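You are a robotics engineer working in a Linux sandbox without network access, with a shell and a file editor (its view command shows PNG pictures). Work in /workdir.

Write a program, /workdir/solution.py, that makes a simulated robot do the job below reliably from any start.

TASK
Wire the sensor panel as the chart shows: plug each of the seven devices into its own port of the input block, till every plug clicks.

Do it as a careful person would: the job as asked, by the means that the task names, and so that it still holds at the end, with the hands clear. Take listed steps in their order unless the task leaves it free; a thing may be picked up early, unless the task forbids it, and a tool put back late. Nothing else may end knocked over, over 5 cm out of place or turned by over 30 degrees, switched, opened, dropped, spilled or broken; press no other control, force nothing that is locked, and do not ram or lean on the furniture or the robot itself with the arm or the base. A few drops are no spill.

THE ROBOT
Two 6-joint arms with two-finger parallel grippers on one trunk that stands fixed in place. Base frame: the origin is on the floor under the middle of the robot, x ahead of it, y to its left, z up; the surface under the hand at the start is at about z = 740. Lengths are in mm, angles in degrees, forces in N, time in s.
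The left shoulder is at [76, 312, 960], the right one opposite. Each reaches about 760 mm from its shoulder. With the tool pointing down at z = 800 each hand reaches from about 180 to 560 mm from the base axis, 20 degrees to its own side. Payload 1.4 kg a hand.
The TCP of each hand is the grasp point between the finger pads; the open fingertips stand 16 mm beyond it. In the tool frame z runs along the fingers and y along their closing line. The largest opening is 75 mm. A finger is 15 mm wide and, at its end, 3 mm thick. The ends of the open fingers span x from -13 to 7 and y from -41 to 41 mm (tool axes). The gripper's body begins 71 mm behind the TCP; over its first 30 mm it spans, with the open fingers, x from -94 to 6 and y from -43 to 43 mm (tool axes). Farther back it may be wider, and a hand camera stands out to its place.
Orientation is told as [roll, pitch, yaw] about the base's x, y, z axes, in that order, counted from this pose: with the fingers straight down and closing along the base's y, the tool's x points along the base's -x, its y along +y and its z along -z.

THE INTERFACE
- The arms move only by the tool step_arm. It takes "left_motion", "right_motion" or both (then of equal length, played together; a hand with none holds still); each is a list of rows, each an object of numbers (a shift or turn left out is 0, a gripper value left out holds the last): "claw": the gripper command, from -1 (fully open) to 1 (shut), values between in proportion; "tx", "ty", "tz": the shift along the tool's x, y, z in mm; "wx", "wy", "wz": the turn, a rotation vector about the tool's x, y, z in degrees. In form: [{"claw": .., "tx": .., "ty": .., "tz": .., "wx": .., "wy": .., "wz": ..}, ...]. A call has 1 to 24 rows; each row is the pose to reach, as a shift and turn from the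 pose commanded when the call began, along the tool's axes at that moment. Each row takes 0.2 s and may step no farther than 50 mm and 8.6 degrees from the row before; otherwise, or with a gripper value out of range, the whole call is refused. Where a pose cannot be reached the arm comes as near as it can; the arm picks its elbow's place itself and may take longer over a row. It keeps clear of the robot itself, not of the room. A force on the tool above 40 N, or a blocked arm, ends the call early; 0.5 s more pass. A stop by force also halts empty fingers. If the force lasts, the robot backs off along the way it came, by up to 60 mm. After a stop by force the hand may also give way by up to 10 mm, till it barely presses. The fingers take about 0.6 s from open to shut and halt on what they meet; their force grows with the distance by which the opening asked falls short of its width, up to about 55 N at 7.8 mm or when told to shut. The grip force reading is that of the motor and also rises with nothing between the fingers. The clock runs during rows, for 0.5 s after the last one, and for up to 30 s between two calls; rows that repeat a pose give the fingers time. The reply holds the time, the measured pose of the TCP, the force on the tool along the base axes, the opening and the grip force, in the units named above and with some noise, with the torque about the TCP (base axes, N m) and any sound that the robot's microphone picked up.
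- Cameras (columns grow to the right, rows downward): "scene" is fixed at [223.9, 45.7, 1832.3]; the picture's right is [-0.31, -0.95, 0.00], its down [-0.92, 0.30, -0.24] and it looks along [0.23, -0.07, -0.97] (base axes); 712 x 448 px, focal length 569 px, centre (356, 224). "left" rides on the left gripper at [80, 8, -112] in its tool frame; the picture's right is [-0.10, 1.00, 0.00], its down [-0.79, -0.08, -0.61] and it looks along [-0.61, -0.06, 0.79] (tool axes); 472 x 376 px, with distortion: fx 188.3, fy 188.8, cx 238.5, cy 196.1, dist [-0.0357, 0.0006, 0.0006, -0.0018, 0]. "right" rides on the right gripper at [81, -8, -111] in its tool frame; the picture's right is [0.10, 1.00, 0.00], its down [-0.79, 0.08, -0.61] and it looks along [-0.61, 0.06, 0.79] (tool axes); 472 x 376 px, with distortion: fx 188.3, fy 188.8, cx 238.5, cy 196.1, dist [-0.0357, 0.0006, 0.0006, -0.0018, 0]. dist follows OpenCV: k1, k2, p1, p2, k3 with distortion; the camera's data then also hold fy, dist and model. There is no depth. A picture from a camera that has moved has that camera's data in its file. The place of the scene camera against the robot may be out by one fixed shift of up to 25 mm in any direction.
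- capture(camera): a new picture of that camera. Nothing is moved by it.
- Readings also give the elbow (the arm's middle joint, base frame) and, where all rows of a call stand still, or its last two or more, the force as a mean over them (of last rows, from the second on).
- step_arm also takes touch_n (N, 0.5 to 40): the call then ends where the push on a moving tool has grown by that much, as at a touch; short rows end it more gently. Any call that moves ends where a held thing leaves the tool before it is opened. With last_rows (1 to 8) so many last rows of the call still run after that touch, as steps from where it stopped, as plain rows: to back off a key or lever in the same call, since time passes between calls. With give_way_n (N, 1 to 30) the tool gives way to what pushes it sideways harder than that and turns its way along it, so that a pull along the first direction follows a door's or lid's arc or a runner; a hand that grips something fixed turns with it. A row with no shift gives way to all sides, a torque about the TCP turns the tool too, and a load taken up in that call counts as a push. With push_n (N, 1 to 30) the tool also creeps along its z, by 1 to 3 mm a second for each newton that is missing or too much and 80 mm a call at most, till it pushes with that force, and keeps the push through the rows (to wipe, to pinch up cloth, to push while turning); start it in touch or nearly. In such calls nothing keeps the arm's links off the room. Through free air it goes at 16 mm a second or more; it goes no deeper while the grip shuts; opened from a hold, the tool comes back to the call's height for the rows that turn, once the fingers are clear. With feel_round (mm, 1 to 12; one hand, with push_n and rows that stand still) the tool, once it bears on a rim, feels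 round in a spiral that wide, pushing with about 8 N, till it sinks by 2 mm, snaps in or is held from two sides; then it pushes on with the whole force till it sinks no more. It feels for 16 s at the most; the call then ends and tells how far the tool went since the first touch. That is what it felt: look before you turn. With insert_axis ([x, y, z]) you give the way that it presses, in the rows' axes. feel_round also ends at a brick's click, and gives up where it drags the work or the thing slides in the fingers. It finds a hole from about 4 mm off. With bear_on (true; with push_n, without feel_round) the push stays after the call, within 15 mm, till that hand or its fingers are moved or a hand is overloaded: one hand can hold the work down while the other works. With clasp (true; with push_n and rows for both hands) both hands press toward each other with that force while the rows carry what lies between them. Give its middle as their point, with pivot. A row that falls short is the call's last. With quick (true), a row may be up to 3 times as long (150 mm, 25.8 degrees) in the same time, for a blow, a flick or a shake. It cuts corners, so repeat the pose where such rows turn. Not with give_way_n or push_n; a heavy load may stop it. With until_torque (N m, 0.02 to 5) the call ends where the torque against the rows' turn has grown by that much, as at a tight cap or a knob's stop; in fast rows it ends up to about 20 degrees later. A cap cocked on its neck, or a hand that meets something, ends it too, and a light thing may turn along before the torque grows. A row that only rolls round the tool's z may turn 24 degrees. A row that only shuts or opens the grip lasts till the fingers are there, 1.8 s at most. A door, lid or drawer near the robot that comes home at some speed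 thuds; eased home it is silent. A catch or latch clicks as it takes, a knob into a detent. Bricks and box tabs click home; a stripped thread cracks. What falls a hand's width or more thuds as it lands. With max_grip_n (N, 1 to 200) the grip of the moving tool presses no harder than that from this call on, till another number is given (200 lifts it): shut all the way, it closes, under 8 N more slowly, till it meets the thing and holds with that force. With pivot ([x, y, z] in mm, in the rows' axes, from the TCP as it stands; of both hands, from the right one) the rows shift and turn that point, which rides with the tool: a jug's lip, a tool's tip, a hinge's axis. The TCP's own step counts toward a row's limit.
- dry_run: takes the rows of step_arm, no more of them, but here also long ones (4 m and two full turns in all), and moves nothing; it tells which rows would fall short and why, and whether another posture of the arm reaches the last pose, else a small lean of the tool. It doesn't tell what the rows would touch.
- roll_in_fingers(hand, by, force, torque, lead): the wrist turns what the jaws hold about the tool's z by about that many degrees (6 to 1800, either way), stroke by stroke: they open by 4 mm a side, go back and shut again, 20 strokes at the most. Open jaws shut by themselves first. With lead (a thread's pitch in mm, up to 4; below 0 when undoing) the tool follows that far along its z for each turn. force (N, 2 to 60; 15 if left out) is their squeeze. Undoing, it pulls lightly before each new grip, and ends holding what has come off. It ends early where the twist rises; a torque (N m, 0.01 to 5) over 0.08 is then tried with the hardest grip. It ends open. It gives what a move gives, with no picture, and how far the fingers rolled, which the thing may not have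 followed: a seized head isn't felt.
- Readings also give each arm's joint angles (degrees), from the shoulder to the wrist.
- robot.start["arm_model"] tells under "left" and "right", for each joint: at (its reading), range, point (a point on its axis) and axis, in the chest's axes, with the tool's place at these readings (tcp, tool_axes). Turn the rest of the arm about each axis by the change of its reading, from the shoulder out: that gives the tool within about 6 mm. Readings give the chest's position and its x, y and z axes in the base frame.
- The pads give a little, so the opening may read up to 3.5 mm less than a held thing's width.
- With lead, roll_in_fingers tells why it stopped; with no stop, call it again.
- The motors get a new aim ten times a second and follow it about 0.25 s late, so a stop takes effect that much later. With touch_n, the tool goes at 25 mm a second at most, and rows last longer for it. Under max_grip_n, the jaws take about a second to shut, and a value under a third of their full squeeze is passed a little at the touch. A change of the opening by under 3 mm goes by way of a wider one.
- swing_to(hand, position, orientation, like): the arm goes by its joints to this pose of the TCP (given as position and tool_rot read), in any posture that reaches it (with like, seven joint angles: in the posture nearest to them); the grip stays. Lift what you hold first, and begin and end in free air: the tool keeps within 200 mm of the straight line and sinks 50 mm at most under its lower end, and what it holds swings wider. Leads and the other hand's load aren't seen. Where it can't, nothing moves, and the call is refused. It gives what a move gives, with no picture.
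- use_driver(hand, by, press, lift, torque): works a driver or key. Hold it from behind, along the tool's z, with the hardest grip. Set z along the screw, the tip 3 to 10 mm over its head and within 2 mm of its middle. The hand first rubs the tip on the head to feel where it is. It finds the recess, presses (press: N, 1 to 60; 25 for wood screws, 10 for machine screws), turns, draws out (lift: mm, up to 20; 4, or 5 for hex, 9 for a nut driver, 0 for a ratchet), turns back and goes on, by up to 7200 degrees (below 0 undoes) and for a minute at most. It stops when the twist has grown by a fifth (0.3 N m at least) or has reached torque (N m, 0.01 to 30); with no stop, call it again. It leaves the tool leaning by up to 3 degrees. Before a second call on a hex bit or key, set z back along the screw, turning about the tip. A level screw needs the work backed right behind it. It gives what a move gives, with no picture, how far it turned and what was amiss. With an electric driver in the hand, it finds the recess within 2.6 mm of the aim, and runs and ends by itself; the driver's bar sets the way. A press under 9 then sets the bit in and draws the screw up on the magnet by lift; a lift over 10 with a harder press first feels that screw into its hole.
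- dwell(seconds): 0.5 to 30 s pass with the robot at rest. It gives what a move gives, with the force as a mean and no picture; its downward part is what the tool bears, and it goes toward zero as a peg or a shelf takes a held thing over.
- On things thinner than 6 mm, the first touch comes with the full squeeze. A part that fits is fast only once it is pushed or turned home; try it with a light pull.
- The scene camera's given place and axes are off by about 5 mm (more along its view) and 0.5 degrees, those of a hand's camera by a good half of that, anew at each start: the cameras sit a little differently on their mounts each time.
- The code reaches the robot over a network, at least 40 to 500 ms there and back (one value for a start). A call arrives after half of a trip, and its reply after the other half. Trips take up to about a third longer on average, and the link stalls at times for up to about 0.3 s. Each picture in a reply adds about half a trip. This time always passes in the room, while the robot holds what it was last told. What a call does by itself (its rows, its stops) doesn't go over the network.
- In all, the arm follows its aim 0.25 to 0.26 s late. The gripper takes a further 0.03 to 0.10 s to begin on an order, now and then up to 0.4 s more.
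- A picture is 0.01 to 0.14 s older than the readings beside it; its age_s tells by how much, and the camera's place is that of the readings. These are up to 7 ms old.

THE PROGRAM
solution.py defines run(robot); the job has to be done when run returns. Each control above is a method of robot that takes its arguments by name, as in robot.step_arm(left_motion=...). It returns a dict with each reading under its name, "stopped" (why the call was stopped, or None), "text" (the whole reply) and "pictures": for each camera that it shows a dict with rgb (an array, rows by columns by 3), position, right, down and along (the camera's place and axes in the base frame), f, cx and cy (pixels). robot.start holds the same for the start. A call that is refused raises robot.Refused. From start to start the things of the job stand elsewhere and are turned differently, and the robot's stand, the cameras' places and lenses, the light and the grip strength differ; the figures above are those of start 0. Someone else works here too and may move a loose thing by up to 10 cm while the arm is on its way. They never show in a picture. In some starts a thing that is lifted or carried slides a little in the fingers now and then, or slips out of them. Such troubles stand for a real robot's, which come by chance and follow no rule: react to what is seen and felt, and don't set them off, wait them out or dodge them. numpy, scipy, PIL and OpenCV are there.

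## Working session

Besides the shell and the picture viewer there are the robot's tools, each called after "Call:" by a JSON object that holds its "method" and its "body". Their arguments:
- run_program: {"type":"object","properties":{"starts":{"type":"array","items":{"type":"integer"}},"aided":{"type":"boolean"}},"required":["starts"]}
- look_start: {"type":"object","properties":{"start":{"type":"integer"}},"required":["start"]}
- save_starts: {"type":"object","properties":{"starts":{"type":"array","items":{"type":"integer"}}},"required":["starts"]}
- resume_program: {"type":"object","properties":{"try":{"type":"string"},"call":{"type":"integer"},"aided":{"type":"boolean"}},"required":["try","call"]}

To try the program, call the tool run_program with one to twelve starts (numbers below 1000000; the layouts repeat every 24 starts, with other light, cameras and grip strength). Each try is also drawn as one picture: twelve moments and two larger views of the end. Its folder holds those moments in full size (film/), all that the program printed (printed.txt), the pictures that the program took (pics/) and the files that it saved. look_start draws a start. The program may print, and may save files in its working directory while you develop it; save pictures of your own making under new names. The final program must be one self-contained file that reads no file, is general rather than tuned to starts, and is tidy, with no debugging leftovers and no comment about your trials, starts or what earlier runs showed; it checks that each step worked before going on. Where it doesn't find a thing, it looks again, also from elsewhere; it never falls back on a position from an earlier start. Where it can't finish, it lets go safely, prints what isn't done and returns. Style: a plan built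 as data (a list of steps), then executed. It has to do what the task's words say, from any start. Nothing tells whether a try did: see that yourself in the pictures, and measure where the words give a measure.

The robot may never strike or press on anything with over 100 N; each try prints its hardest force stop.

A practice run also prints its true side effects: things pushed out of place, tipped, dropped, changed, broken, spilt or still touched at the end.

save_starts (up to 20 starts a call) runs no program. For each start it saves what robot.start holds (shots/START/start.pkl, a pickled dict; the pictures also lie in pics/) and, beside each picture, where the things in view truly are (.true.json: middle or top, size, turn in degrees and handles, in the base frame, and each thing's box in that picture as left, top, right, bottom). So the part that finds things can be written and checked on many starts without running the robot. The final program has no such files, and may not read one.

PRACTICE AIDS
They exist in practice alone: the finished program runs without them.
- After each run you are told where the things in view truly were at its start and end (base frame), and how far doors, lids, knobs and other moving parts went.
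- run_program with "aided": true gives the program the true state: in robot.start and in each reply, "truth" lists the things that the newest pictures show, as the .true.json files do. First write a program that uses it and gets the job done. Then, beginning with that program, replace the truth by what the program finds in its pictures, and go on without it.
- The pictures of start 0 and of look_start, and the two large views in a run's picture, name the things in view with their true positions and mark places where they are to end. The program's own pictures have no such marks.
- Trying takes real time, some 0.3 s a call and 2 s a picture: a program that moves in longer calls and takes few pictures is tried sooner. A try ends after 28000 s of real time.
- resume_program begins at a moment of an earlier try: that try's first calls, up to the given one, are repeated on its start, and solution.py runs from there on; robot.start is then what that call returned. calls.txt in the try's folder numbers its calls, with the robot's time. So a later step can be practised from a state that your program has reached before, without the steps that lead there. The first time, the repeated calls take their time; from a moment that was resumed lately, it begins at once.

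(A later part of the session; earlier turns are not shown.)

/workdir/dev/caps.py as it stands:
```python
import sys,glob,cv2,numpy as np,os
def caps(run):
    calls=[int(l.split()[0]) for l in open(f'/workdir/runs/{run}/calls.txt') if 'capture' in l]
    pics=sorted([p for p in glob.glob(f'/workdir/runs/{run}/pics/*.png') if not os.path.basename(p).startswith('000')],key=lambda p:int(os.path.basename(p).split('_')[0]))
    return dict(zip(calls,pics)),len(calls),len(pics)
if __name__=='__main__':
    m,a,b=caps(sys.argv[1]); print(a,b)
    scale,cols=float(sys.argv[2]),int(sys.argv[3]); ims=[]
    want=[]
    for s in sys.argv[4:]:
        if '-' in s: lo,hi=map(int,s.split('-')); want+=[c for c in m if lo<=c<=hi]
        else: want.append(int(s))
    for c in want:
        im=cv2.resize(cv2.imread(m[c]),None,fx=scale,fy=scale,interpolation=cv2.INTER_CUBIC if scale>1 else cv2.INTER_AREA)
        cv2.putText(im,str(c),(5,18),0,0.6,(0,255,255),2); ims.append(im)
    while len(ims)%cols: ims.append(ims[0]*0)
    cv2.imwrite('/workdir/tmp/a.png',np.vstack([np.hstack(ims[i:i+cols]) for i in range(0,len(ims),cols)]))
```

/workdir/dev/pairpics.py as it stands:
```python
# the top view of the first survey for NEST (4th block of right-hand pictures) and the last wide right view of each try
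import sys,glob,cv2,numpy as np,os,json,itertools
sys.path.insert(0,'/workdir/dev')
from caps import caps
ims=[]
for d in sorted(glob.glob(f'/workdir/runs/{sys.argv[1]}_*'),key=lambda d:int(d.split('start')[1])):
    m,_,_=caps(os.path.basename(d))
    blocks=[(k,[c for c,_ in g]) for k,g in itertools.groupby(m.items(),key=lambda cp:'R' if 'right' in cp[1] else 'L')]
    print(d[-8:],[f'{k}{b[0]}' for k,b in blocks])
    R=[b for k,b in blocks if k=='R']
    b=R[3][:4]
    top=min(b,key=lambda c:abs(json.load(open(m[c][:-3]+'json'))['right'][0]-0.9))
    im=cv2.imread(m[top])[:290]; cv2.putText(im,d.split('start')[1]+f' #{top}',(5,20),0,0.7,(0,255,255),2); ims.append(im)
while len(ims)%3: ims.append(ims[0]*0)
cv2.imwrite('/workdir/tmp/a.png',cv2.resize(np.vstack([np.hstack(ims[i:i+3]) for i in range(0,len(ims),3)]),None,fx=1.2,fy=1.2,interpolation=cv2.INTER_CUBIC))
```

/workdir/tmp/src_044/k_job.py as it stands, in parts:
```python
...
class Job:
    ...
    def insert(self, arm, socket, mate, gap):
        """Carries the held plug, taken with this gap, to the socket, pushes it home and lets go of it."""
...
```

Call:
{"method": "run_program", "body": {"starts": [95,96,97,98,99,101,102,103,104,105,106,110]}}

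```text
start 95: the program ran to its end; ended at 1120 s after 581 calls; force stops 0; side effects: none; picture: runs/044_start95/film.png
truly, at the start (base frame, mm): green lead middle [629.0, 298.0, 743.0]; green plug middle [643.0, 203.0, 748.0], turned -2.0 degrees; green plug middle [602.0, 206.0, 748.0], turned -2.0 degrees; yellow lead middle [512.0, 251.0, 743.0]; yellow plug middle [548.0, 161.0, 748.0], turned 11.0 degrees; yellow plug middle [506.0, 154.0, 748.0], turned 11.0 degrees; yellow lead middle [384.0, 239.0, 743.0]; yellow plug middle [445.0, 165.0, 748.0], turned 29.0 degrees; yellow plug middle [408.0, 146.0, 748.0], turned 29.0 degrees; yellow lead middle [298.0, 152.0, 743.0]; yellow plug middle [330.0, 61.0, 748.0], turned 9.0 degrees; yellow plug middle [289.0, 56.0, 748.0], turned 9.0 degrees; black lead middle [605.0, -436.0, 743.0]; black plug middle [617.0, -341.0, 748.0], turned 7.0 degrees; black plug middle [575.0, -345.0, 748.0], turned 7.0 degrees; yellow lead middle [485.0, -432.0, 743.0]
truly, at the end (base frame, mm): green lead middle [551.0, 30.0, 810.0]; green plug middle [548.0, -44.0, 792.0], turned 9.0 degrees; green plug middle [547.0, 63.0, 792.0], turned -173.0 degrees; yellow lead middle [507.0, 6.0, 824.0]; yellow plug middle [451.0, 63.0, 792.0], turned -169.0 degrees; yellow plug middle [500.0, -45.0, 792.0], turned 126.0 degrees; yellow lead middle [485.0, 31.0, 835.0]; yellow plug middle [499.0, 63.0, 792.0], turned 137.0 degrees; yellow plug middle [450.0, -43.0, 792.0], turned 130.0 degrees; yellow lead middle [441.0, 7.0, 843.0]; yellow plug middle [403.0, 63.0, 792.0], turned -169.0 degrees; yellow plug middle [403.0, -44.0, 792.0], turned 138.0 degrees; black lead middle [555.0, -162.0, 816.0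]; black plug middle [548.0, -86.0, 792.0], turned -123.0 degrees; black plug middle [547.0, -193.0, 792.0], turned 51.0 degrees; yellow lead middle [509.0, -138.0, 829.0]
All fourteen plugs have clicked.

start 96: the program ran to its end; ended at 1575 s after 849 calls; force stops 0; side effects: none; picture: runs/044_start96/film.png
truly, at the start (base frame, mm): green lead middle [553.0, 335.0, 745.0]; green plug middle [620.0, 264.0, 748.0], turned 32.0 degrees; green plug middle [583.0, 245.0, 748.0], turned 35.0 degrees; yellow lead middle [538.0, 366.0, 743.0]; yellow plug middle [521.0, 271.0, 748.0], turned -25.0 degrees; yellow plug middle [481.0, 288.0, 748.0], turned -20.0 degrees; yellow lead middle [357.0, 300.0, 743.0]; yellow plug middle [360.0, 204.0, 748.0], turned -9.0 degrees; yellow plug middle [319.0, 212.0, 748.0], turned -9.0 degrees; yellow lead middle [308.0, 400.0, 743.0]; yellow plug middle [344.0, 311.0, 748.0], turned 9.0 degrees; yellow plug middle [302.0, 304.0, 748.0], turned 12.0 degrees; black lead middle [589.0, -269.0, 743.0]; black plug middle [599.0, -173.0, 748.0], turned 9.0 degrees; black plug middle [557.0, -178.0, 748.0], turned 9.0 degrees; yellow lead middle [491.0, -307.0, 743.0]
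truly, at the end (base frame, mm): green lead middle [551.0, 128.0, 811.0]; green plug middle [547.0, 163.0, 792.0], turned 175.0 degrees; green plug middle [548.0, 57.0, 792.0], turned 100.0 degrees; yellow lead middle [440.0, 98.0, 856.0]; yellow plug middle [403.0, 163.0, 792.0], turned -38.0 degrees; yellow plug middle [402.0, 57.0, 792.0], turned 66.0 degrees; yellow lead middle [441.0, 97.0, 815.0]; yellow plug middle [498.0, 56.0, 792.0], turned 10.0 degrees; yellow plug middle [450.0, 163.0, 792.0], turned -163.0 degrees; yellow lead middle [502.0, 82.0, 813.0]; yellow plug middle [450.0, 56.0, 792.0], turned -98.0 degrees; yellow plug middle [499.0, 163.0, 792.0], turned 138.0 degrees; black lead middle [592.0, -20.0, 835.0]; black plug middle [546.0, 14.0, 792.0], turned 37.0 degrees; black plug middle [548.0, -93.0, 792.0], turned 110.0 degrees; yellow lead middle [475.0, -36.0, 858.0]
SUPPLY to port 24 V: the plug has moved in the fingers.
BIN B to port 1: a finger stands on something.
BIN A to port 3: the grip is not fit for a socket.
BIN A to port 3: a finger stands on something.
BIN A to port 3: a finger stands on something.
BIN A to port 3: the plug has moved in the fingers.
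BIN C to port 5: a finger stands on something.
BIN C to port 5: the grip is not fit for a socket.
BIN C to port 5: the grip is not fit for a socket.
BIN C to port 5: the plug is out of reach.
BIN C to port 5: a finger stands on something.
All fourteen plugs have clicked.

start 97: the program ran to its end; ended at 2516 s after 1382 calls; force stops 0; side effects: none; picture: runs/044_start97/film.png
truly, at the start (base frame, mm): green lead middle [622.0, 382.0, 748.0]; green plug middle [630.0, 297.0, 748.0], turned -158.0 degrees; green plug middle [605.0, 287.0, 748.0], turned 160.0 degrees; yellow lead middle [504.0, 354.0, 743.0]; yellow plug middle [514.0, 257.0, 748.0], turned -1.0 degrees; yellow plug middle [473.0, 264.0, 748.0], turned -6.0 degrees; yellow lead middle [303.0, 200.0, 760.0]; yellow plug middle [343.0, 131.0, 748.0], turned 20.0 degrees; yellow plug middle [303.0, 119.0, 748.0], turned 20.0 degrees; yellow lead middle [358.0, 319.0, 743.0]; yellow plug middle [367.0, 223.0, 748.0], turned -5.0 degrees; yellow plug middle [325.0, 228.0, 748.0], turned -5.0 degrees; black lead middle [590.0, -404.0, 743.0]; black plug middle [608.0, -309.0, 748.0], turned 4.0 degrees; black plug middle [566.0, -310.0, 748.0], turned 4.0 degrees; yellow lead middle [488.0, -337.0, 743.0]
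truly, at the end (base frame, mm): green lead middle [582.0, 64.0, 811.0]; green plug middle [548.0, 6.0, 792.0], turned -117.0 degrees; green plug middle [548.0, 113.0, 792.0], turned -4.0 degrees; yellow lead middle [452.0, 77.0, 821.0]; yellow plug middle [500.0, 113.0, 792.0], turned 70.0 degrees; yellow plug middle [451.0, 6.0, 792.0], turned -169.0 degrees; yellow lead middle [396.0, 33.0, 814.0]; yellow plug middle [404.0, 5.0, 792.0], turned -121.0 degrees; yellow plug middle [403.0, 112.0, 792.0], turned 109.0 degrees; yellow lead middle [512.0, 65.0, 832.0]; yellow plug middle [452.0, 113.0, 792.0], turned -172.0 degrees; yellow plug middle [499.0, 6.0, 792.0], turned 149.0 degrees; black lead middle [579.0, -105.0, 837.0]; black plug middle [547.0, -36.0, 792.0], turned -82.0 degrees; black plug middle [547.0, -143.0, 792.0], turned 41.0 degrees; yellow lead middle [496.0, -71.0, 812.0]
NETWORK to port NET: the grip is not fit for a socket.
BIN A to port 3: the grip is not fit for a socket.
BIN A to port 3: the grip is not fit for a socket.
BIN A to port 3: the plug is not in the fingers.
BIN C to port 5: no plug can be taken.
BIN C to port 5: the grip is not fit for a socket.
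BIN C to port 5: no plug can be taken.
BIN C to port 5: no plug can be taken.
BIN C to port 5: no plug can be taken.
BIN C to port 5: no plug can be taken.
BIN C to port 5: the lead has to lie another way.
BIN C to port 5: the plug is not where it was.
BIN C to port 5: no plug can be taken.
BIN C to port 5: no plug can be taken.
BIN C to port 5: no plug can be taken.
BIN C to port 5: the grip is not fit for a socket.
BIN C to port 5: the plug is not where it was.
BIN C to port 5: the lead has to lie another way.
BIN C to port 5: a finger stands on something.
BIN C to port 5: the grip is not fit for a socket.
BIN C to port 5: the plug is not in the fingers.
BIN C to port 5: a finger stands on something.
BIN C to port 5: a finger stands on something.
BIN C to port 5: a finger stands on something.
BIN C to port 5: the grip is not fit for a socket.
All fourteen plugs have clicked.

start 98: the program ran to its end; ended at 1125 s after 600 calls; force stops 0; side effects: none; picture: runs/044_start98/film.png
truly, at the start (base frame, mm): green lead middle [563.0, 294.0, 744.0]; green plug middle [618.0, 213.0, 748.0], turned 23.0 degrees; green plug middle [577.0, 200.0, 748.0], turned 21.0 degrees; yellow lead middle [505.0, 322.0, 745.0]; yellow plug middle [531.0, 229.0, 748.0], turned 7.0 degrees; yellow plug middle [489.0, 228.0, 748.0], turned 5.0 degrees; yellow lead middle [311.0, 211.0, 743.0]; yellow plug middle [339.0, 119.0, 748.0], turned 6.0 degrees; yellow plug middle [297.0, 116.0, 748.0], turned 6.0 degrees; yellow lead middle [371.0, 297.0, 743.0]; yellow plug middle [425.0, 217.0, 748.0], turned 23.0 degrees; yellow plug middle [385.0, 202.0, 748.0], turned 23.0 degrees; black lead middle [640.0, -349.0, 743.0]; black plug middle [631.0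, -253.0, 748.0], turned 20.0 degrees; black plug middle [591.0, -266.0, 748.0], turned 20.0 degrees; yellow lead middle [491.0, -376.0, 743.0]
truly, at the end (base frame, mm): green lead middle [541.0, 82.0, 819.0]; green plug middle [547.0, 113.0, 792.0], turned 176.0 degrees; green plug middle [547.0, 6.0, 792.0], turned 134.0 degrees; yellow lead middle [478.0, 68.0, 809.0]; yellow plug middle [499.0, 113.0, 792.0], turned -43.0 degrees; yellow plug middle [451.0, 6.0, 792.0], turned 142.0 degrees; yellow lead middle [440.0, 40.0, 833.0]; yellow plug middle [498.0, 6.0, 792.0], turned -9.0 degrees; yellow plug middle [451.0, 113.0, 792.0], turned -160.0 degrees; yellow lead middle [433.0, 58.0, 857.0]; yellow plug middle [403.0, 113.0, 792.0], turned -169.0 degrees; yellow plug middle [403.0, 6.0, 792.0], turned 137.0 degrees; black lead middle [588.0, -84.0, 823.0]; black plug middle [547.0, -143.0, 792.0], turned 42.0 degrees; black plug middle [547.0, -36.0, 792.0], turned -119.0 degrees; yellow lead middle [468.0, -106.0, 840.0]
SUPPLY to port 24 V: the grip is not fit for a socket.
All fourteen plugs have clicked.

start 99: the program ran to its end; ended at 1309 s after 724 calls; force stops 0; side effects: none; picture: runs/044_start99/film.png
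truly, at the start (base frame, mm): green lead middle [605.0, 287.0, 743.0]; green plug middle [603.0, 190.0, 748.0], turned -12.0 degrees; green plug middle [562.0, 201.0, 748.0], turned -12.0 degrees; yellow lead middle [487.0, 368.0, 743.0]; yellow plug middle [522.0, 278.0, 748.0], turned 11.0 degrees; yellow plug middle [481.0, 271.0, 748.0], turned 11.0 degrees; yellow lead middle [362.0, 233.0, 743.0]; yellow plug middle [359.0, 151.0, 748.0], turned 9.0 degrees; yellow plug middle [318.0, 145.0, 748.0], turned 10.0 degrees; yellow lead middle [312.0, 374.0, 743.0]; yellow plug middle [353.0, 286.0, 748.0], turned 14.0 degrees; yellow plug middle [312.0, 277.0, 748.0], turned 14.0 degrees; black lead middle [617.0, -352.0, 743.0]; black plug middle [617.0, -256.0, 748.0], turned 15.0 degrees; black plug middle [576.0, -265.0, 748.0], turned 15.0 degrees; yellow lead middle [491.0, -357.0, 743.0]
truly, at the end (base frame, mm): green lead middle [547.0, 78.0, 806.0]; green plug middle [548.0, 6.0, 792.0], turned -37.0 degrees; green plug middle [547.0, 113.0, 792.0], turned -172.0 degrees; yellow lead middle [473.0, 64.0, 824.0]; yellow plug middle [451.0, 113.0, 792.0], turned 105.0 degrees; yellow plug middle [499.0, 6.0, 792.0], turned 11.0 degrees; yellow lead middle [428.0, 71.0, 830.0]; yellow plug middle [404.0, 113.0, 792.0], turned -169.0 degrees; yellow plug middle [404.0, 6.0, 792.0], turned 126.0 degrees; yellow lead middle [481.0, 84.0, 836.0]; yellow plug middle [499.0, 113.0, 792.0], turned 137.0 degrees; yellow plug middle [452.0, 6.0, 792.0], turned 127.0 degrees; black lead middle [543.0, -112.0, 811.0]; black plug middle [548.0, -36.0, 792.0], turned -161.0 degrees; black plug middle [547.0, -143.0, 792.0], turned 40.0 degrees; yellow lead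 middle [495.0, -68.0, 811.0]
SUPPLY to port 24 V: the plug has moved in the fingers.
SUPPLY to port 24 V: the plug does not go in.
BIN B to port 1: the plug has moved in the fingers.
All fourteen plugs have clicked.

start 101: the program ran to its end; ended at 1586 s after 748 calls; force stops 0; side effects: none; picture: runs/044_start101/film.png
truly, at the start (base frame, mm): green lead middle [621.0, 361.0, 743.0]; green plug middle [631.0, 265.0, 748.0], turned -4.0 degrees; green plug middle [590.0, 269.0, 748.0], turned -4.0 degrees; yellow lead middle [476.0, 293.0, 743.0]; yellow plug middle [514.0, 204.0, 748.0], turned 13.0 degrees; yellow plug middle [473.0, 197.0, 748.0], turned 13.0 degrees; yellow lead middle [407.0, 327.0, 743.0]; yellow plug middle [428.0, 233.0, 748.0], turned 2.0 degrees; yellow plug middle [386.0, 233.0, 748.0], turned 2.0 degrees; yellow lead middle [345.0, 191.0, 743.0]; yellow plug middle [352.0, 95.0, 748.0], turned -6.0 degrees; yellow plug middle [310.0, 101.0, 748.0], turned -6.0 degrees; black lead middle [543.0, -357.0, 744.0]; black plug middle [610.0, -290.0, 748.0], turned -31.0 degrees; black plug middle [576.0, -265.0, 748.0], turned -29.0 degrees; yellow lead middle [490.0, -357.0, 745.0]
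truly, at the end (base frame, mm): green lead middle [570.0, 57.0, 856.0]; green plug middle [547.0, 6.0, 792.0], turned -58.0 degrees; green plug middle [547.0, 113.0, 792.0], turned 119.0 degrees; yellow lead middle [509.0, 61.0, 821.0]; yellow plug middle [451.0, 113.0, 792.0], turned -169.0 degrees; yellow plug middle [500.0, 6.0, 792.0], turned 136.0 degrees; yellow lead middle [472.0, 79.0, 825.0]; yellow plug middle [499.0, 113.0, 792.0], turned 137.0 degrees; yellow plug middle [451.0, 6.0, 792.0], turned 74.0 degrees; yellow lead middle [450.0, -109.0, 813.0]; yellow plug middle [499.0, -143.0, 792.0], turned -74.0 degrees; yellow plug middle [403.0, -36.0, 792.0], turned 107.0 degrees; black lead middle [581.0, -93.0, 832.0]; black plug middle [547.0, -143.0, 792.0], turned 90.0 degrees; black plug middle [547.0, -36.0, 792.0], turned 125.0 degrees; yellow lead middle [420.0, 69.0, 829.0]
NETWORK to port NET: the plug is not where it was.
NETWORK to port NET: the grip is not fit for a socket.
NETWORK to port NET: the plug has moved in the fingers.
BIN C to port 5: no plug can be taken.
BIN C to port 5: no plug can be taken.
All fourteen plugs have clicked.

start 102: the program ran to its end; ended at 1177 s after 598 calls; force stops 0; side effects: none; picture: runs/044_start102/film.png
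truly, at the start (base frame, mm): green lead middle [565.0, 366.0, 743.0]; green plug middle [614.0, 283.0, 748.0], turned 20.0 degrees; green plug middle [574.0, 270.0, 748.0], turned 20.0 degrees; yellow lead middle [492.0, 335.0, 743.0]; yellow plug middle [511.0, 240.0, 748.0], turned 1.0 degrees; yellow plug middle [469.0, 241.0, 748.0], turned 1.0 degrees; yellow lead middle [403.0, 326.0, 743.0]; yellow plug middle [428.0, 233.0, 748.0], turned 5.0 degrees; yellow plug middle [386.0, 231.0, 748.0], turned 5.0 degrees; yellow lead middle [301.0, 280.0, 743.0]; yellow plug middle [335.0, 190.0, 748.0], turned 11.0 degrees; yellow plug middle [294.0, 184.0, 748.0], turned 11.0 degrees; black lead middle [602.0, -372.0, 743.0]; black plug middle [645.0, -285.0, 748.0], turned -12.0 degrees; black plug middle [604.0, -275.0, 748.0], turned -12.0 degrees; yellow lead middle [484.0, -330.0, 743.0]
truly, at the end (base frame, mm): green lead middle [548.0, 72.0, 807.0]; green plug middle [547.0, 113.0, 792.0], turned -179.0 degrees; green plug middle [547.0, 6.0, 792.0], turned 51.0 degrees; yellow lead middle [504.0, 54.0, 815.0]; yellow plug middle [451.0, 113.0, 792.0], turned -170.0 degrees; yellow plug middle [499.0, 6.0, 792.0], turned 127.0 degrees; yellow lead middle [508.0, 46.0, 839.0]; yellow plug middle [499.0, 113.0, 792.0], turned 136.0 degrees; yellow plug middle [452.0, 6.0, 792.0], turned 127.0 degrees; yellow lead middle [442.0, 56.0, 835.0]; yellow plug middle [403.0, 113.0, 792.0], turned -170.0 degrees; yellow plug middle [403.0, 6.0, 792.0], turned 141.0 degrees; black lead middle [542.0, -108.0, 809.0]; black plug middle [548.0, -37.0, 792.0], turned -123.0 degrees; black plug middle [547.0, -143.0, 792.0], turned 42.0 degrees; yellow lead middle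 [510.0, -92.0, 825.0]
SUPPLY to port 24 V: the grip is not fit for a socket.
All fourteen plugs have clicked.

start 103: the program ran to its end; ended at 1312 s after 714 calls; force stops 0; side effects: none; picture: runs/044_start103/film.png
truly, at the start (base frame, mm): green lead middle [586.0, 391.0, 743.0]; green plug middle [627.0, 304.0, 748.0], turned 17.0 degrees; green plug middle [587.0, 293.0, 748.0], turned 13.0 degrees; yellow lead middle [518.0, 362.0, 743.0]; yellow plug middle [539.0, 267.0, 748.0], turned 3.0 degrees; yellow plug middle [497.0, 268.0, 748.0], turned 1.0 degrees; yellow lead middle [416.0, 406.0, 743.0]; yellow plug middle [433.0, 311.0, 748.0], turned 0.0 degrees; yellow plug middle [391.0, 313.0, 748.0], turned 0.0 degrees; yellow lead middle [293.0, 322.0, 743.0]; yellow plug middle [323.0, 230.0, 748.0], turned 7.0 degrees; yellow plug middle [281.0, 226.0, 748.0], turned 7.0 degrees; black lead middle [559.0, -253.0, 743.0]; black plug middle [628.0, -185.0, 748.0], turned -31.0 degrees; black plug middle [592.0, -163.0, 748.0], turned -31.0 degrees; yellow lead middle [491.0, -334.0, 743.0]
truly, at the end (base frame, mm): green lead middle [587.0, 106.0, 836.0]; green plug middle [547.0, 163.0, 792.0], turned -177.0 degrees; green plug middle [548.0, 56.0, 792.0], turned 133.0 degrees; yellow lead middle [503.0, 92.0, 844.0]; yellow plug middle [499.0, 163.0, 792.0], turned 136.0 degrees; yellow plug middle [450.0, 57.0, 792.0], turned 127.0 degrees; yellow lead middle [442.0, 105.0, 837.0]; yellow plug middle [403.0, 163.0, 792.0], turned -169.0 degrees; yellow plug middle [403.0, 56.0, 792.0], turned 137.0 degrees; yellow lead middle [510.0, 115.0, 830.0]; yellow plug middle [451.0, 163.0, 792.0], turned -170.0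 degrees; yellow plug middle [499.0, 56.0, 792.0], turned 141.0 degrees; black lead middle [586.0, -37.0, 840.0]; black plug middle [547.0, -93.0, 792.0], turned 51.0 degrees; black plug middle [547.0, 14.0, 792.0], turned 124.0 degrees; yellow lead middle [447.0, -41.0, 821.0]
SUPPLY to port 24 V: the grip is not fit for a socket.
NEST to port 6: the plug does not go in.
NEST to port 6: the lead has slipped out of the fingers.
All fourteen plugs have clicked.

start 104: the program ran to its end; ended at 1247 s after 731 calls; force stops 0; side effects: sp plug bin c a on the floor; sp plug bin c b on the floor; picture: runs/044_start104/film.png
truly, at the start (base frame, mm): green lead middle [623.0, 395.0, 743.0]; green plug middle [638.0, 300.0, 748.0], turned -1.0 degrees; green plug middle [596.0, 303.0, 748.0], turned -1.0 degrees; yellow lead middle [545.0, 370.0, 743.0]; yellow plug middle [541.0, 274.0, 748.0], turned -13.0 degrees; yellow plug middle [500.0, 284.0, 748.0], turned -13.0 degrees; yellow lead middle [306.0, 270.0, 743.0]; yellow plug middle [353.0, 185.0, 748.0], turned 18.0 degrees; yellow plug middle [313.0, 173.0, 748.0], turned 18.0 degrees; yellow lead middle [292.0, 384.0, 743.0]; yellow plug middle [348.0, 304.0, 748.0], turned 24.0 degrees; yellow plug middle [309.0, 289.0, 748.0], turned 21.0 degrees; black lead middle [689.0, -315.0, 743.0]; black plug middle [668.0, -221.0, 748.0], turned 27.0 degrees; black plug middle [630.0, -238.0, 748.0], turned 27.0 degrees; yellow lead middle [491.0, -307.0, 743.0]
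truly, at the end (base frame, mm): green lead middle [550.0, 129.0, 813.0]; green plug middle [547.0, 56.0, 792.0], turned -36.0 degrees; green plug middle [547.0, 163.0, 792.0], turned -171.0 degrees; yellow lead middle [465.0, 124.0, 823.0]; yellow plug middle [499.0, 163.0, 792.0], turned 146.0 degrees; yellow plug middle [451.0, 56.0, 792.0], turned 74.0 degrees; yellow lead middle [498.0, 91.0, 812.0]; yellow plug middle [451.0, 163.0, 792.0], turned -170.0 degrees; yellow plug middle [498.0, 56.0, 792.0], turned 133.0 degrees; yellow lead middle [190.0, 235.0, 3.0]; yellow plug middle [252.0, 110.0, 8.0], turned 18.0 degrees; black lead middle [586.0, -40.0, 843.0]; black plug middle [547.0, -93.0, 792.0], turned 41.0 degrees; black plug middle [548.0, 14.0, 792.0], turned 118.0 degrees; yellow lead middle [505.0, -36.0, 813.0]; yellow plug middle [451.0, -93.0, 792.0], turned 50.0 degrees
SUPPLY to port 24 V: the grip is not fit for a socket.
BIN A to port 3: the plug is not where it was.
BIN A to port 3: the grip is not fit for a socket.
BIN C to port 5: no plug can be taken.
BIN C to port 5: no plug can be taken.
BIN C to port 5: no plug can be taken.
BIN C to port 5: no plug can be taken.
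BIN C to port 5: no plug can be taken.
BIN C to port 5: no plug can be taken.
Not done: BIN C to port 5

start 105: the program ran to its end; ended at 1188 s after 605 calls; force stops 0; side effects: none; picture: runs/044_start105/film.png
truly, at the start (base frame, mm): green lead middle [595.0, 346.0, 743.0]; green plug middle [611.0, 251.0, 748.0], turned -1.0 degrees; green plug middle [570.0, 254.0, 748.0], turned -1.0 degrees; yellow lead middle [507.0, 307.0, 743.0]; yellow plug middle [516.0, 211.0, 748.0], turned -5.0 degrees; yellow plug middle [474.0, 216.0, 748.0], turned -5.0 degrees; yellow lead middle [348.0, 233.0, 743.0]; yellow plug middle [343.0, 148.0, 748.0], turned 5.0 degrees; yellow plug middle [301.0, 146.0, 748.0], turned 5.0 degrees; yellow lead middle [337.0, 379.0, 743.0]; yellow plug middle [339.0, 283.0, 748.0], turned -9.0 degrees; yellow plug middle [298.0, 291.0, 748.0], turned -9.0 degrees; black lead middle [555.0, -333.0, 744.0]; black plug middle [618.0, -261.0, 748.0], turned -28.0 degrees; black plug middle [582.0, -240.0, 748.0], turned -25.0 degrees; yellow lead middle [493.0, -357.0, 745.0]
truly, at the end (base frame, mm): green lead middle [549.0, 76.0, 808.0]; green plug middle [548.0, 5.0, 792.0], turned -58.0 degrees; green plug middle [547.0, 113.0, 792.0], turned -179.0 degrees; yellow lead middle [441.0, 55.0, 835.0]; yellow plug middle [403.0, 113.0, 792.0], turned -171.0 degrees; yellow plug middle [403.0, 6.0, 792.0], turned 127.0 degrees; yellow lead middle [460.0, 32.0, 808.0]; yellow plug middle [450.0, 113.0, 792.0], turned -170.0 degrees; yellow plug middle [499.0, 6.0, 792.0], turned 146.0 degrees; yellow lead middle [505.0, 58.0, 839.0]; yellow plug middle [499.0, 113.0, 792.0], turned 136.0 degrees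; yellow plug middle [451.0, 6.0, 791.0], turned 128.0 degrees; black lead middle [587.0, -85.0, 833.0]; black plug middle [547.0, -143.0, 792.0], turned 49.0 degrees; black plug middle [547.0, -36.0, 792.0], turned 126.0 degrees; yellow lead middle [491.0, -89.0, 812.0]
SUPPLY to port 24 V: the grip is not fit for a socket.
All fourteen plugs have clicked.

start 106: the program ran to its end; ended at 1306 s after 622 calls; force stops 0; side effects: none; picture: runs/044_start106/film.png
truly, at the start (base frame, mm): green lead middle [682.0, 439.0, 743.0]; green plug middle [663.0, 344.0, 748.0], turned -21.0 degrees; green plug middle [625.0, 361.0, 748.0], turned -21.0 degrees; yellow lead middle [494.0, 401.0, 743.0]; yellow plug middle [512.0, 306.0, 748.0], turned 0.0 degrees; yellow plug middle [470.0, 308.0, 748.0], turned 0.0 degrees; yellow lead middle [410.0, 440.0, 743.0]; yellow plug middle [428.0, 346.0, 748.0], turned 0.0 degrees; yellow plug middle [386.0, 347.0, 748.0], turned 0.0 degrees; yellow lead middle [347.0, 344.0, 743.0]; yellow plug middle [349.0, 248.0, 748.0], turned -9.0 degrees; yellow plug middle [308.0, 256.0, 748.0], turned -9.0 degrees; black lead middle [602.0, -257.0, 743.0]; black plug middle [599.0, -160.0, 748.0], turned 16.0 degrees; black plug middle [558.0, -170.0, 748.0], turned 16.0 degrees; yellow lead middle [491.0, -257.0, 743.0]
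truly, at the end (base frame, mm): green lead middle [584.0, 158.0, 842.0]; green plug middle [547.0, 213.0, 792.0], turned -173.0 degrees; green plug middle [547.0, 106.0, 792.0], turned 119.0 degrees; yellow lead middle [492.0, 179.0, 835.0]; yellow plug middle [499.0, 213.0, 792.0], turned 137.0 degrees; yellow plug middle [452.0, 106.0, 792.0], turned -171.0 degrees; yellow lead middle [440.0, 150.0, 841.0]; yellow plug middle [403.0, 213.0, 792.0], turned -170.0 degrees; yellow plug middle [403.0, 106.0, 792.0], turned 128.0 degrees; yellow lead middle [507.0, 155.0, 814.0]; yellow plug middle [451.0, 213.0, 792.0], turned -156.0 degrees; yellow plug middle [498.0, 106.0, 792.0], turned 140.0 degrees; black lead middle [530.0, 1.0, 815.0]; black plug middle [548.0, 64.0, 792.0], turned -77.0 degrees; black plug middle [546.0, -42.0, 792.0], turned 41.0 degrees; yellow lead middle [508.0, 12.0, 816.0]
NETWORK to port NET: the grip is not fit for a socket.
SUPPLY to port 24 V: the grip is not fit for a socket.
NEST to port 6: the grip is not fit for a socket.
All fourteen plugs have clicked.

start 110: the program ran to its end; ended at 1207 s after 646 calls; force stops 0; side effects: none; picture: runs/044_start110/film.png
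truly, at the start (base frame, mm): green lead middle [611.0, 292.0, 743.0]; green plug middle [631.0, 198.0, 748.0], turned 1.0 degrees; green plug middle [589.0, 199.0, 748.0], turned 1.0 degrees; yellow lead middle [488.0, 345.0, 743.0]; yellow plug middle [513.0, 251.0, 748.0], turned 4.0 degrees; yellow plug middle [471.0, 250.0, 748.0], turned 4.0 degrees; yellow lead middle [361.0, 233.0, 743.0]; yellow plug middle [336.0, 146.0, 748.0], turned -15.0 degrees; yellow plug middle [296.0, 158.0, 748.0], turned -15.0 degrees; yellow lead middle [277.0, 337.0, 743.0]; yellow plug middle [331.0, 257.0, 748.0], turned 23.0 degrees; yellow plug middle [291.0, 242.0, 748.0], turned 23.0 degrees; black lead middle [682.0, -349.0, 743.0]; black plug middle [679.0, -253.0, 748.0], turned 16.0 degrees; black plug middle [638.0, -263.0, 748.0], turned 16.0 degrees; yellow lead middle [491.0, -357.0, 743.0]
truly, at the end (base frame, mm): green lead middle [568.0, 36.0, 802.0]; green plug middle [547.0, 113.0, 792.0], turned 175.0 degrees; green plug middle [548.0, 6.0, 792.0], turned 134.0 degrees; yellow lead middle [504.0, 50.0, 839.0]; yellow plug middle [499.0, 113.0, 792.0], turned 136.0 degrees; yellow plug middle [451.0, 6.0, 792.0], turned 129.0 degrees; yellow lead middle [480.0, 29.0, 810.0]; yellow plug middle [451.0, 113.0, 792.0], turned -169.0 degrees; yellow plug middle [499.0, 6.0, 792.0], turned 126.0 degrees; yellow lead middle [442.0, 55.0, 835.0]; yellow plug middle [403.0, 113.0, 792.0], turned -169.0 degrees; yellow plug middle [403.0, 6.0, 792.0], turned 127.0 degrees; black lead middle [584.0, -86.0, 843.0]; black plug middle [547.0, -143.0, 792.0], turned 50.0 degrees; black plug middle [547.0, -36.0, 791.0], turned 127.0 degrees; yellow lead middle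 [475.0, -77.0, 846.0]
NETWORK to port NET: the plug has moved in the fingers.
SUPPLY to port 24 V: the grip is not fit for a socket.
BIN B to port 1: the grip is not fit for a socket.
All fourteen plugs have clicked.
```

```bash
cd /workdir; grep -n "DEVICES = " -A8 src/c_panel.py; python3 dev/pairpics.py 044; cp tmp/a.png tmp/b.png; python3 - <<'E'
import sys; sys.path.insert(0,'/workdir/dev')
from caps import caps
import itertools
m,a,b=caps('044_start104')
for k,g in itertools.groupby(m.items(),key=lambda cp:'right' if 'right' in cp[1] else 'left'): print(k,[c for c,_ in g])
E
```

```text
12:DEVICES = {'NETWORK': (72, 1, 'green'), 'BIN A': (24, 1, 'yellow'), 'BIN B': (-24, 1, 'yellow'),
13-           'BIN C': (-72, 1, 'yellow'), 'SUPPLY': (72, -1, 'black'), 'NEST': (24, -1, 'yellow'),
14-           'VACUUM': (-24, -1, 'yellow')}
15-PORTS = {'NET': (72, 1, 'green'), '1': (24, 1, 'yellow'), '3': (-24, 1, 'yellow'), '5': (-72, 1, 'yellow'),
16-         '24 V': (72, -1, 'black'), '2': (24, -1, 'yellow'), '6': (-72, -1, 'yellow')}
17-SOCKETS = {name: np.array([x, side * y, SOCKET_TOP])
18-           for table, y in ((DEVICES, DEVICE_SOCKET_Y), (PORTS, PORT_Y)) for name, (x, side, _) in table.items()}
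19-CAP = np.array([-24, -PORT_Y, PLATE_TOP + 32.7])
20-
_start95 ['L6', 'R16', 'L26', 'R115', 'L190', 'R279', 'L350', 'R493', 'L562', 'R574']
_start96 ['L6', 'R18', 'L28', 'R109', 'L220', 'R320', 'L401', 'R752', 'L827', 'R839']
_start97 ['L6', 'R16', 'L26', 'R146', 'L227', 'R317', 'L391', 'R916', 'L993', 'R1372']
_start98 ['L6', 'R16', 'L26', 'R98', 'L194', 'R271', 'L341', 'R501', 'L578', 'R590']
_start99 ['L6', 'R16', 'L26', 'R107', 'L276', 'R392', 'L469', 'R628', 'L702', 'R714']
start101 ['L6', 'R16', 'L26', 'R206', 'L282', 'R358', 'L435', 'R543', 'L653', 'R738']
start102 ['L6', 'R16', 'L26', 'R105', 'L204', 'R281', 'L350', 'R505', 'L576', 'R588']
start103 ['L6', 'R16', 'L26', 'R105', 'L219', 'R291', 'L369', 'R517', 'L692', 'R704']
start104 ['L6', 'R16', 'L26', 'R109', 'L212', 'R307', 'L386', 'R549', 'L643', 'R688', 'L700']
start105 ['L6', 'R16', 'L26', 'R108', 'L211', 'R286', 'L358', 'R505', 'L583', 'R595']
start106 ['L5', 'R15', 'L25', 'R116', 'L215', 'R285', 'L360', 'R495', 'L603', 'R612']
start110 ['L6', 'R16', 'L26', 'R136', 'L238', 'R338', 'L410', 'R551', 'L624', 'R636']
left [6, 7, 9, 11, 13]
right [16, 17, 19, 21, 23]
left [26, 28, 30, 33, 36, 38, 41, 44, 48, 50, 56, 58, 60, 67, 69, 71, 74, 76, 78, 80, 82, 85, 88, 90, 96, 99, 101]
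right [109, 111, 113, 116, 118, 120, 124, 127, 134, 137, 139, 141, 143, 145, 147, 150, 155, 157, 163, 170, 172, 174, 177, 179, 181, 183, 185, 188, 191, 193, 199, 202, 204]
left [212, 214, 216, 219, 222, 224, 227, 230, 234, 236, 239, 247, 249, 252, 254, 256, 258, 260, 264, 267, 269, 271, 275, 277, 279, 282, 284, 286, 289, 291, 296, 299]
right [307, 309, 311, 314, 317, 319, 321, 324, 328, 330, 336, 343, 345, 348, 350, 352, 354, 356, 359, 362, 364, 367, 369, 375, 377, 379]
left [386, 388, 390, 393, 395, 397, 402, 404, 406, 409, 411, 413, 415, 418, 425, 428, 430, 432, 434, 436, 438, 441, 445, 447, 452, 455, 458, 466, 468, 470, 473, 475, 477, 479, 482, 485, 488, 490, 496, 500, 505, 508, 516, 518, 520, 523, 527, 529, 531, 534, 536, 538, 540, 542, 544]
right [549, 551, 553, 556, 559, 561, 563, 566, 570, 572, 575, 577, 579, 586, 588, 590, 593, 595, 597, 599, 601, 604, 607, 609, 615, 622, 624, 626, 629, 631, 633, 635, 638, 640]
left [643, 645, 647, 650, 654, 656, 658, 661, 663, 665, 667, 669, 671, 676, 678, 680, 683, 685]
right [688, 690, 692, 695, 697]
left [700, 702, 704, 707, 711, 713, 715, 718, 720, 722, 724, 726, 728]
```

View /workdir/tmp/b.png

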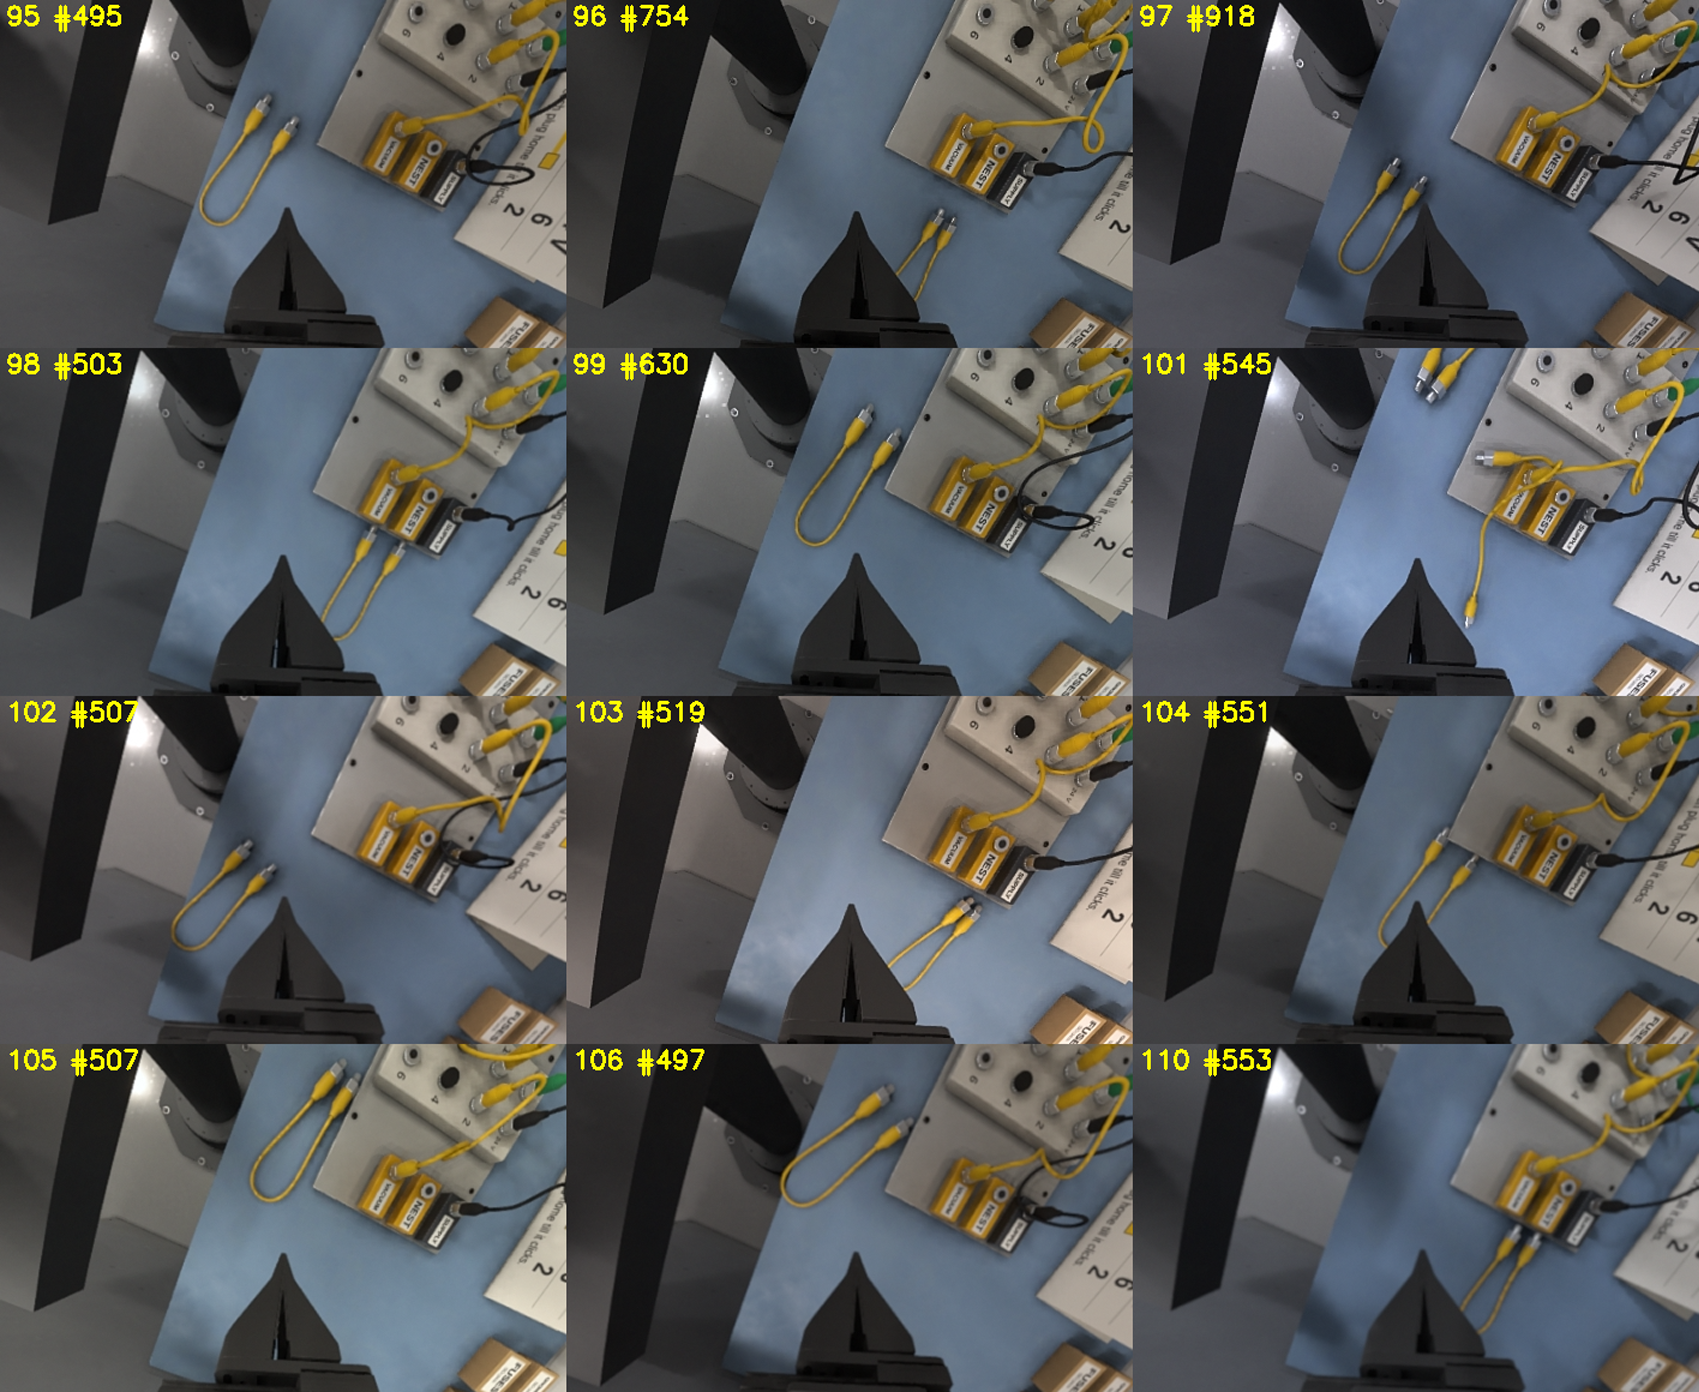

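View /workdir/runs/044_start104/film.png

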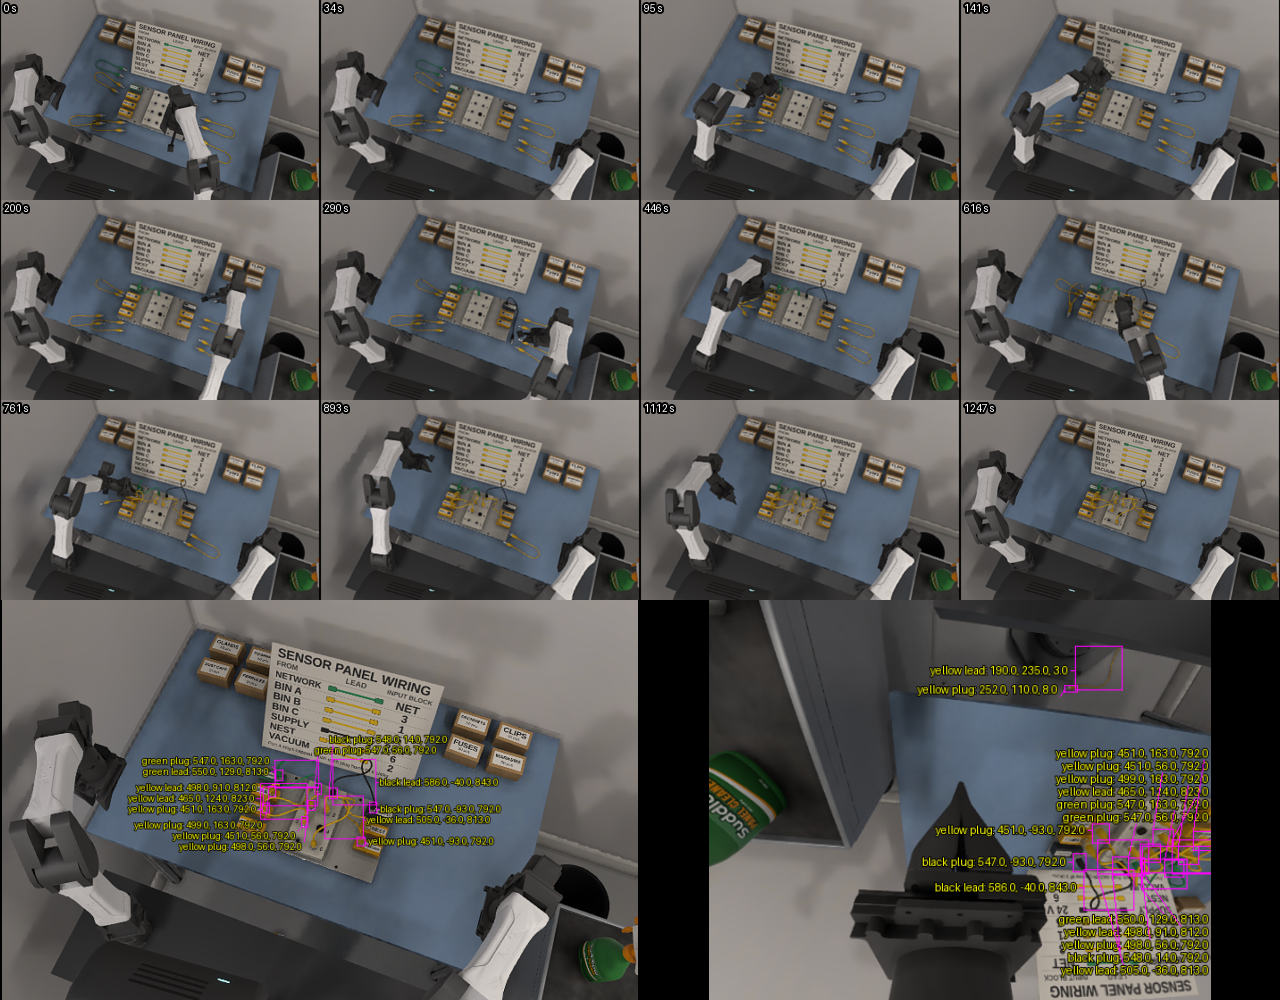

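```bash
cd /workdir && python3 dev/caps.py 044_start104 0.85 4 28 69 71 214 216 222 224 227 230 247 249 252; cp tmp/a.png tmp/b.png; sed -n 219,250p runs/044_start104/calls.txt | tr '\n' ';'; python3 dev/caps.py 044_start101 0.85 4 284 286 360 362 396-412 545
```

```text
253 253
219 371.7 s capture;220 379.4 s step_arm;221 380.4 s step_arm;222 380.4 s capture;223 381.9 s step_arm;224 382.0 s capture;225 383.1 s step_arm;226 384.8 s step_arm;227 384.9 s capture;228 386.1 s step_arm;229 387.3 s step_arm;230 387.6 s capture;231 393.1 s step_arm;232 395.9 s step_arm;233 400.5 s step_arm;234 400.6 s capture;235 402.0 s step_arm;236 402.1 s capture;237 403.8 s step_arm;238 409.2 s step_arm;239 409.3 s capture;240 412.1 s step_arm;241 416.1 s step_arm;242 417.7 s step_arm;243 419.0 s step_arm;244 420.2 s step_arm;245 423.8 s step_arm;246 425.2 s step_arm;247 425.2 s capture;248 428.5 s step_arm;249 428.6 s capture;250 434.2 s step_arm;254 254
```

View /workdir/tmp/b.png

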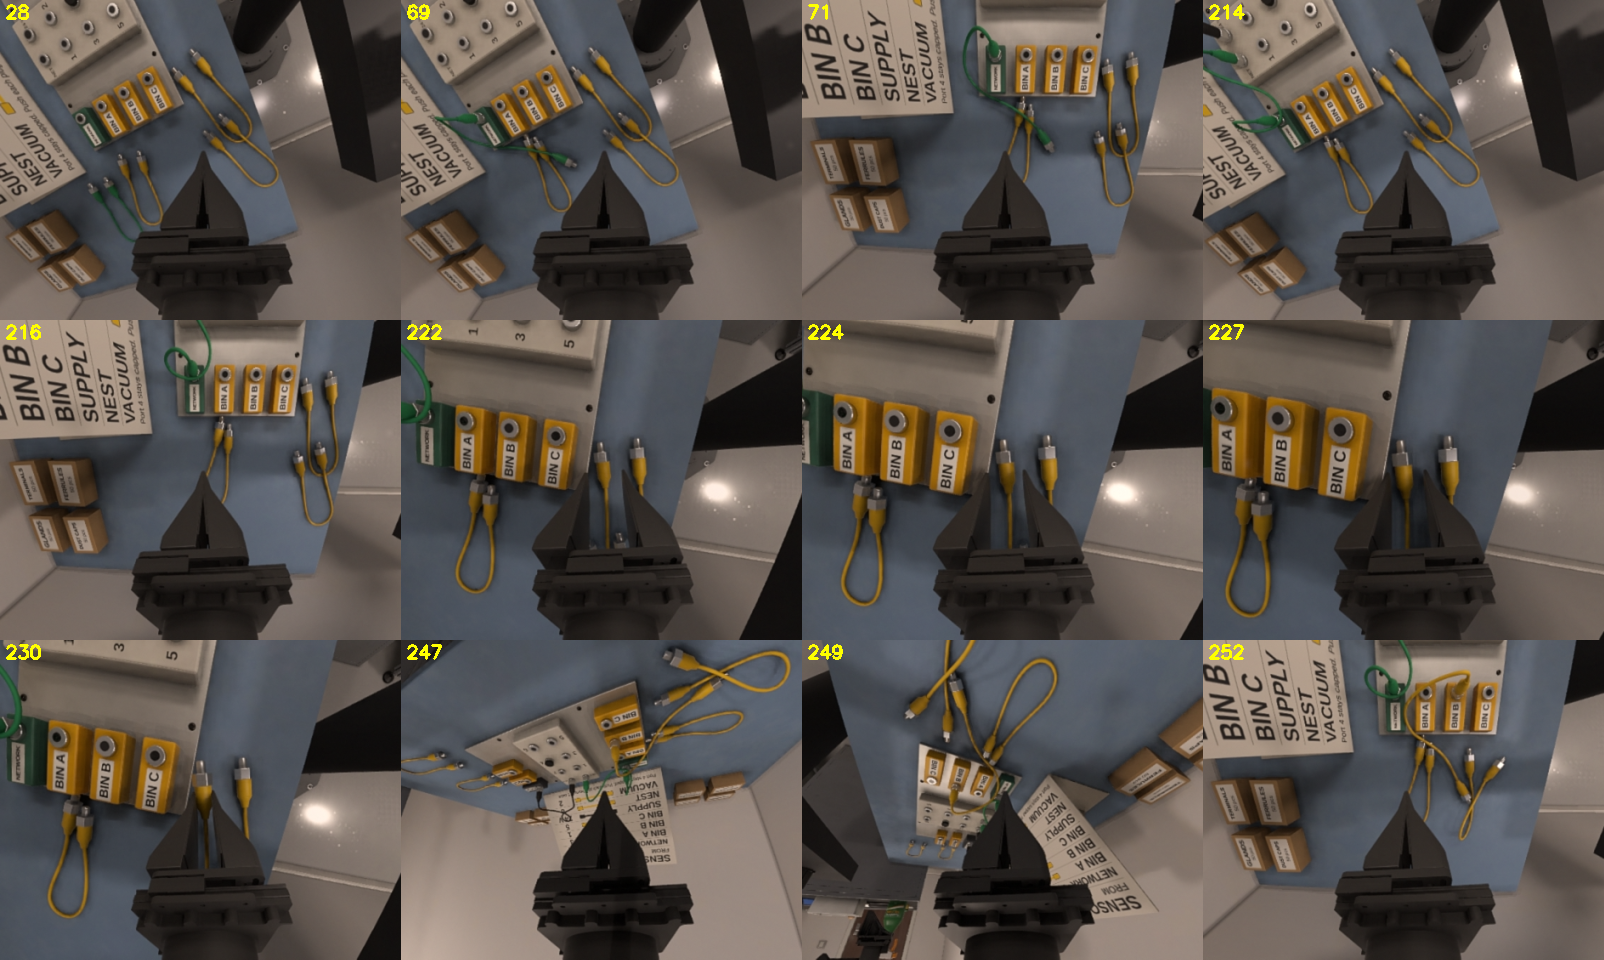

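```bash
cd /workdir && python3 dev/caps.py 044_start104 0.72 5 388 390 395 397 402 404 406 409 411 413 415 418 425 428 430 432 434 436 438 441 466 468 470 473 475
```

```text
253 253
```

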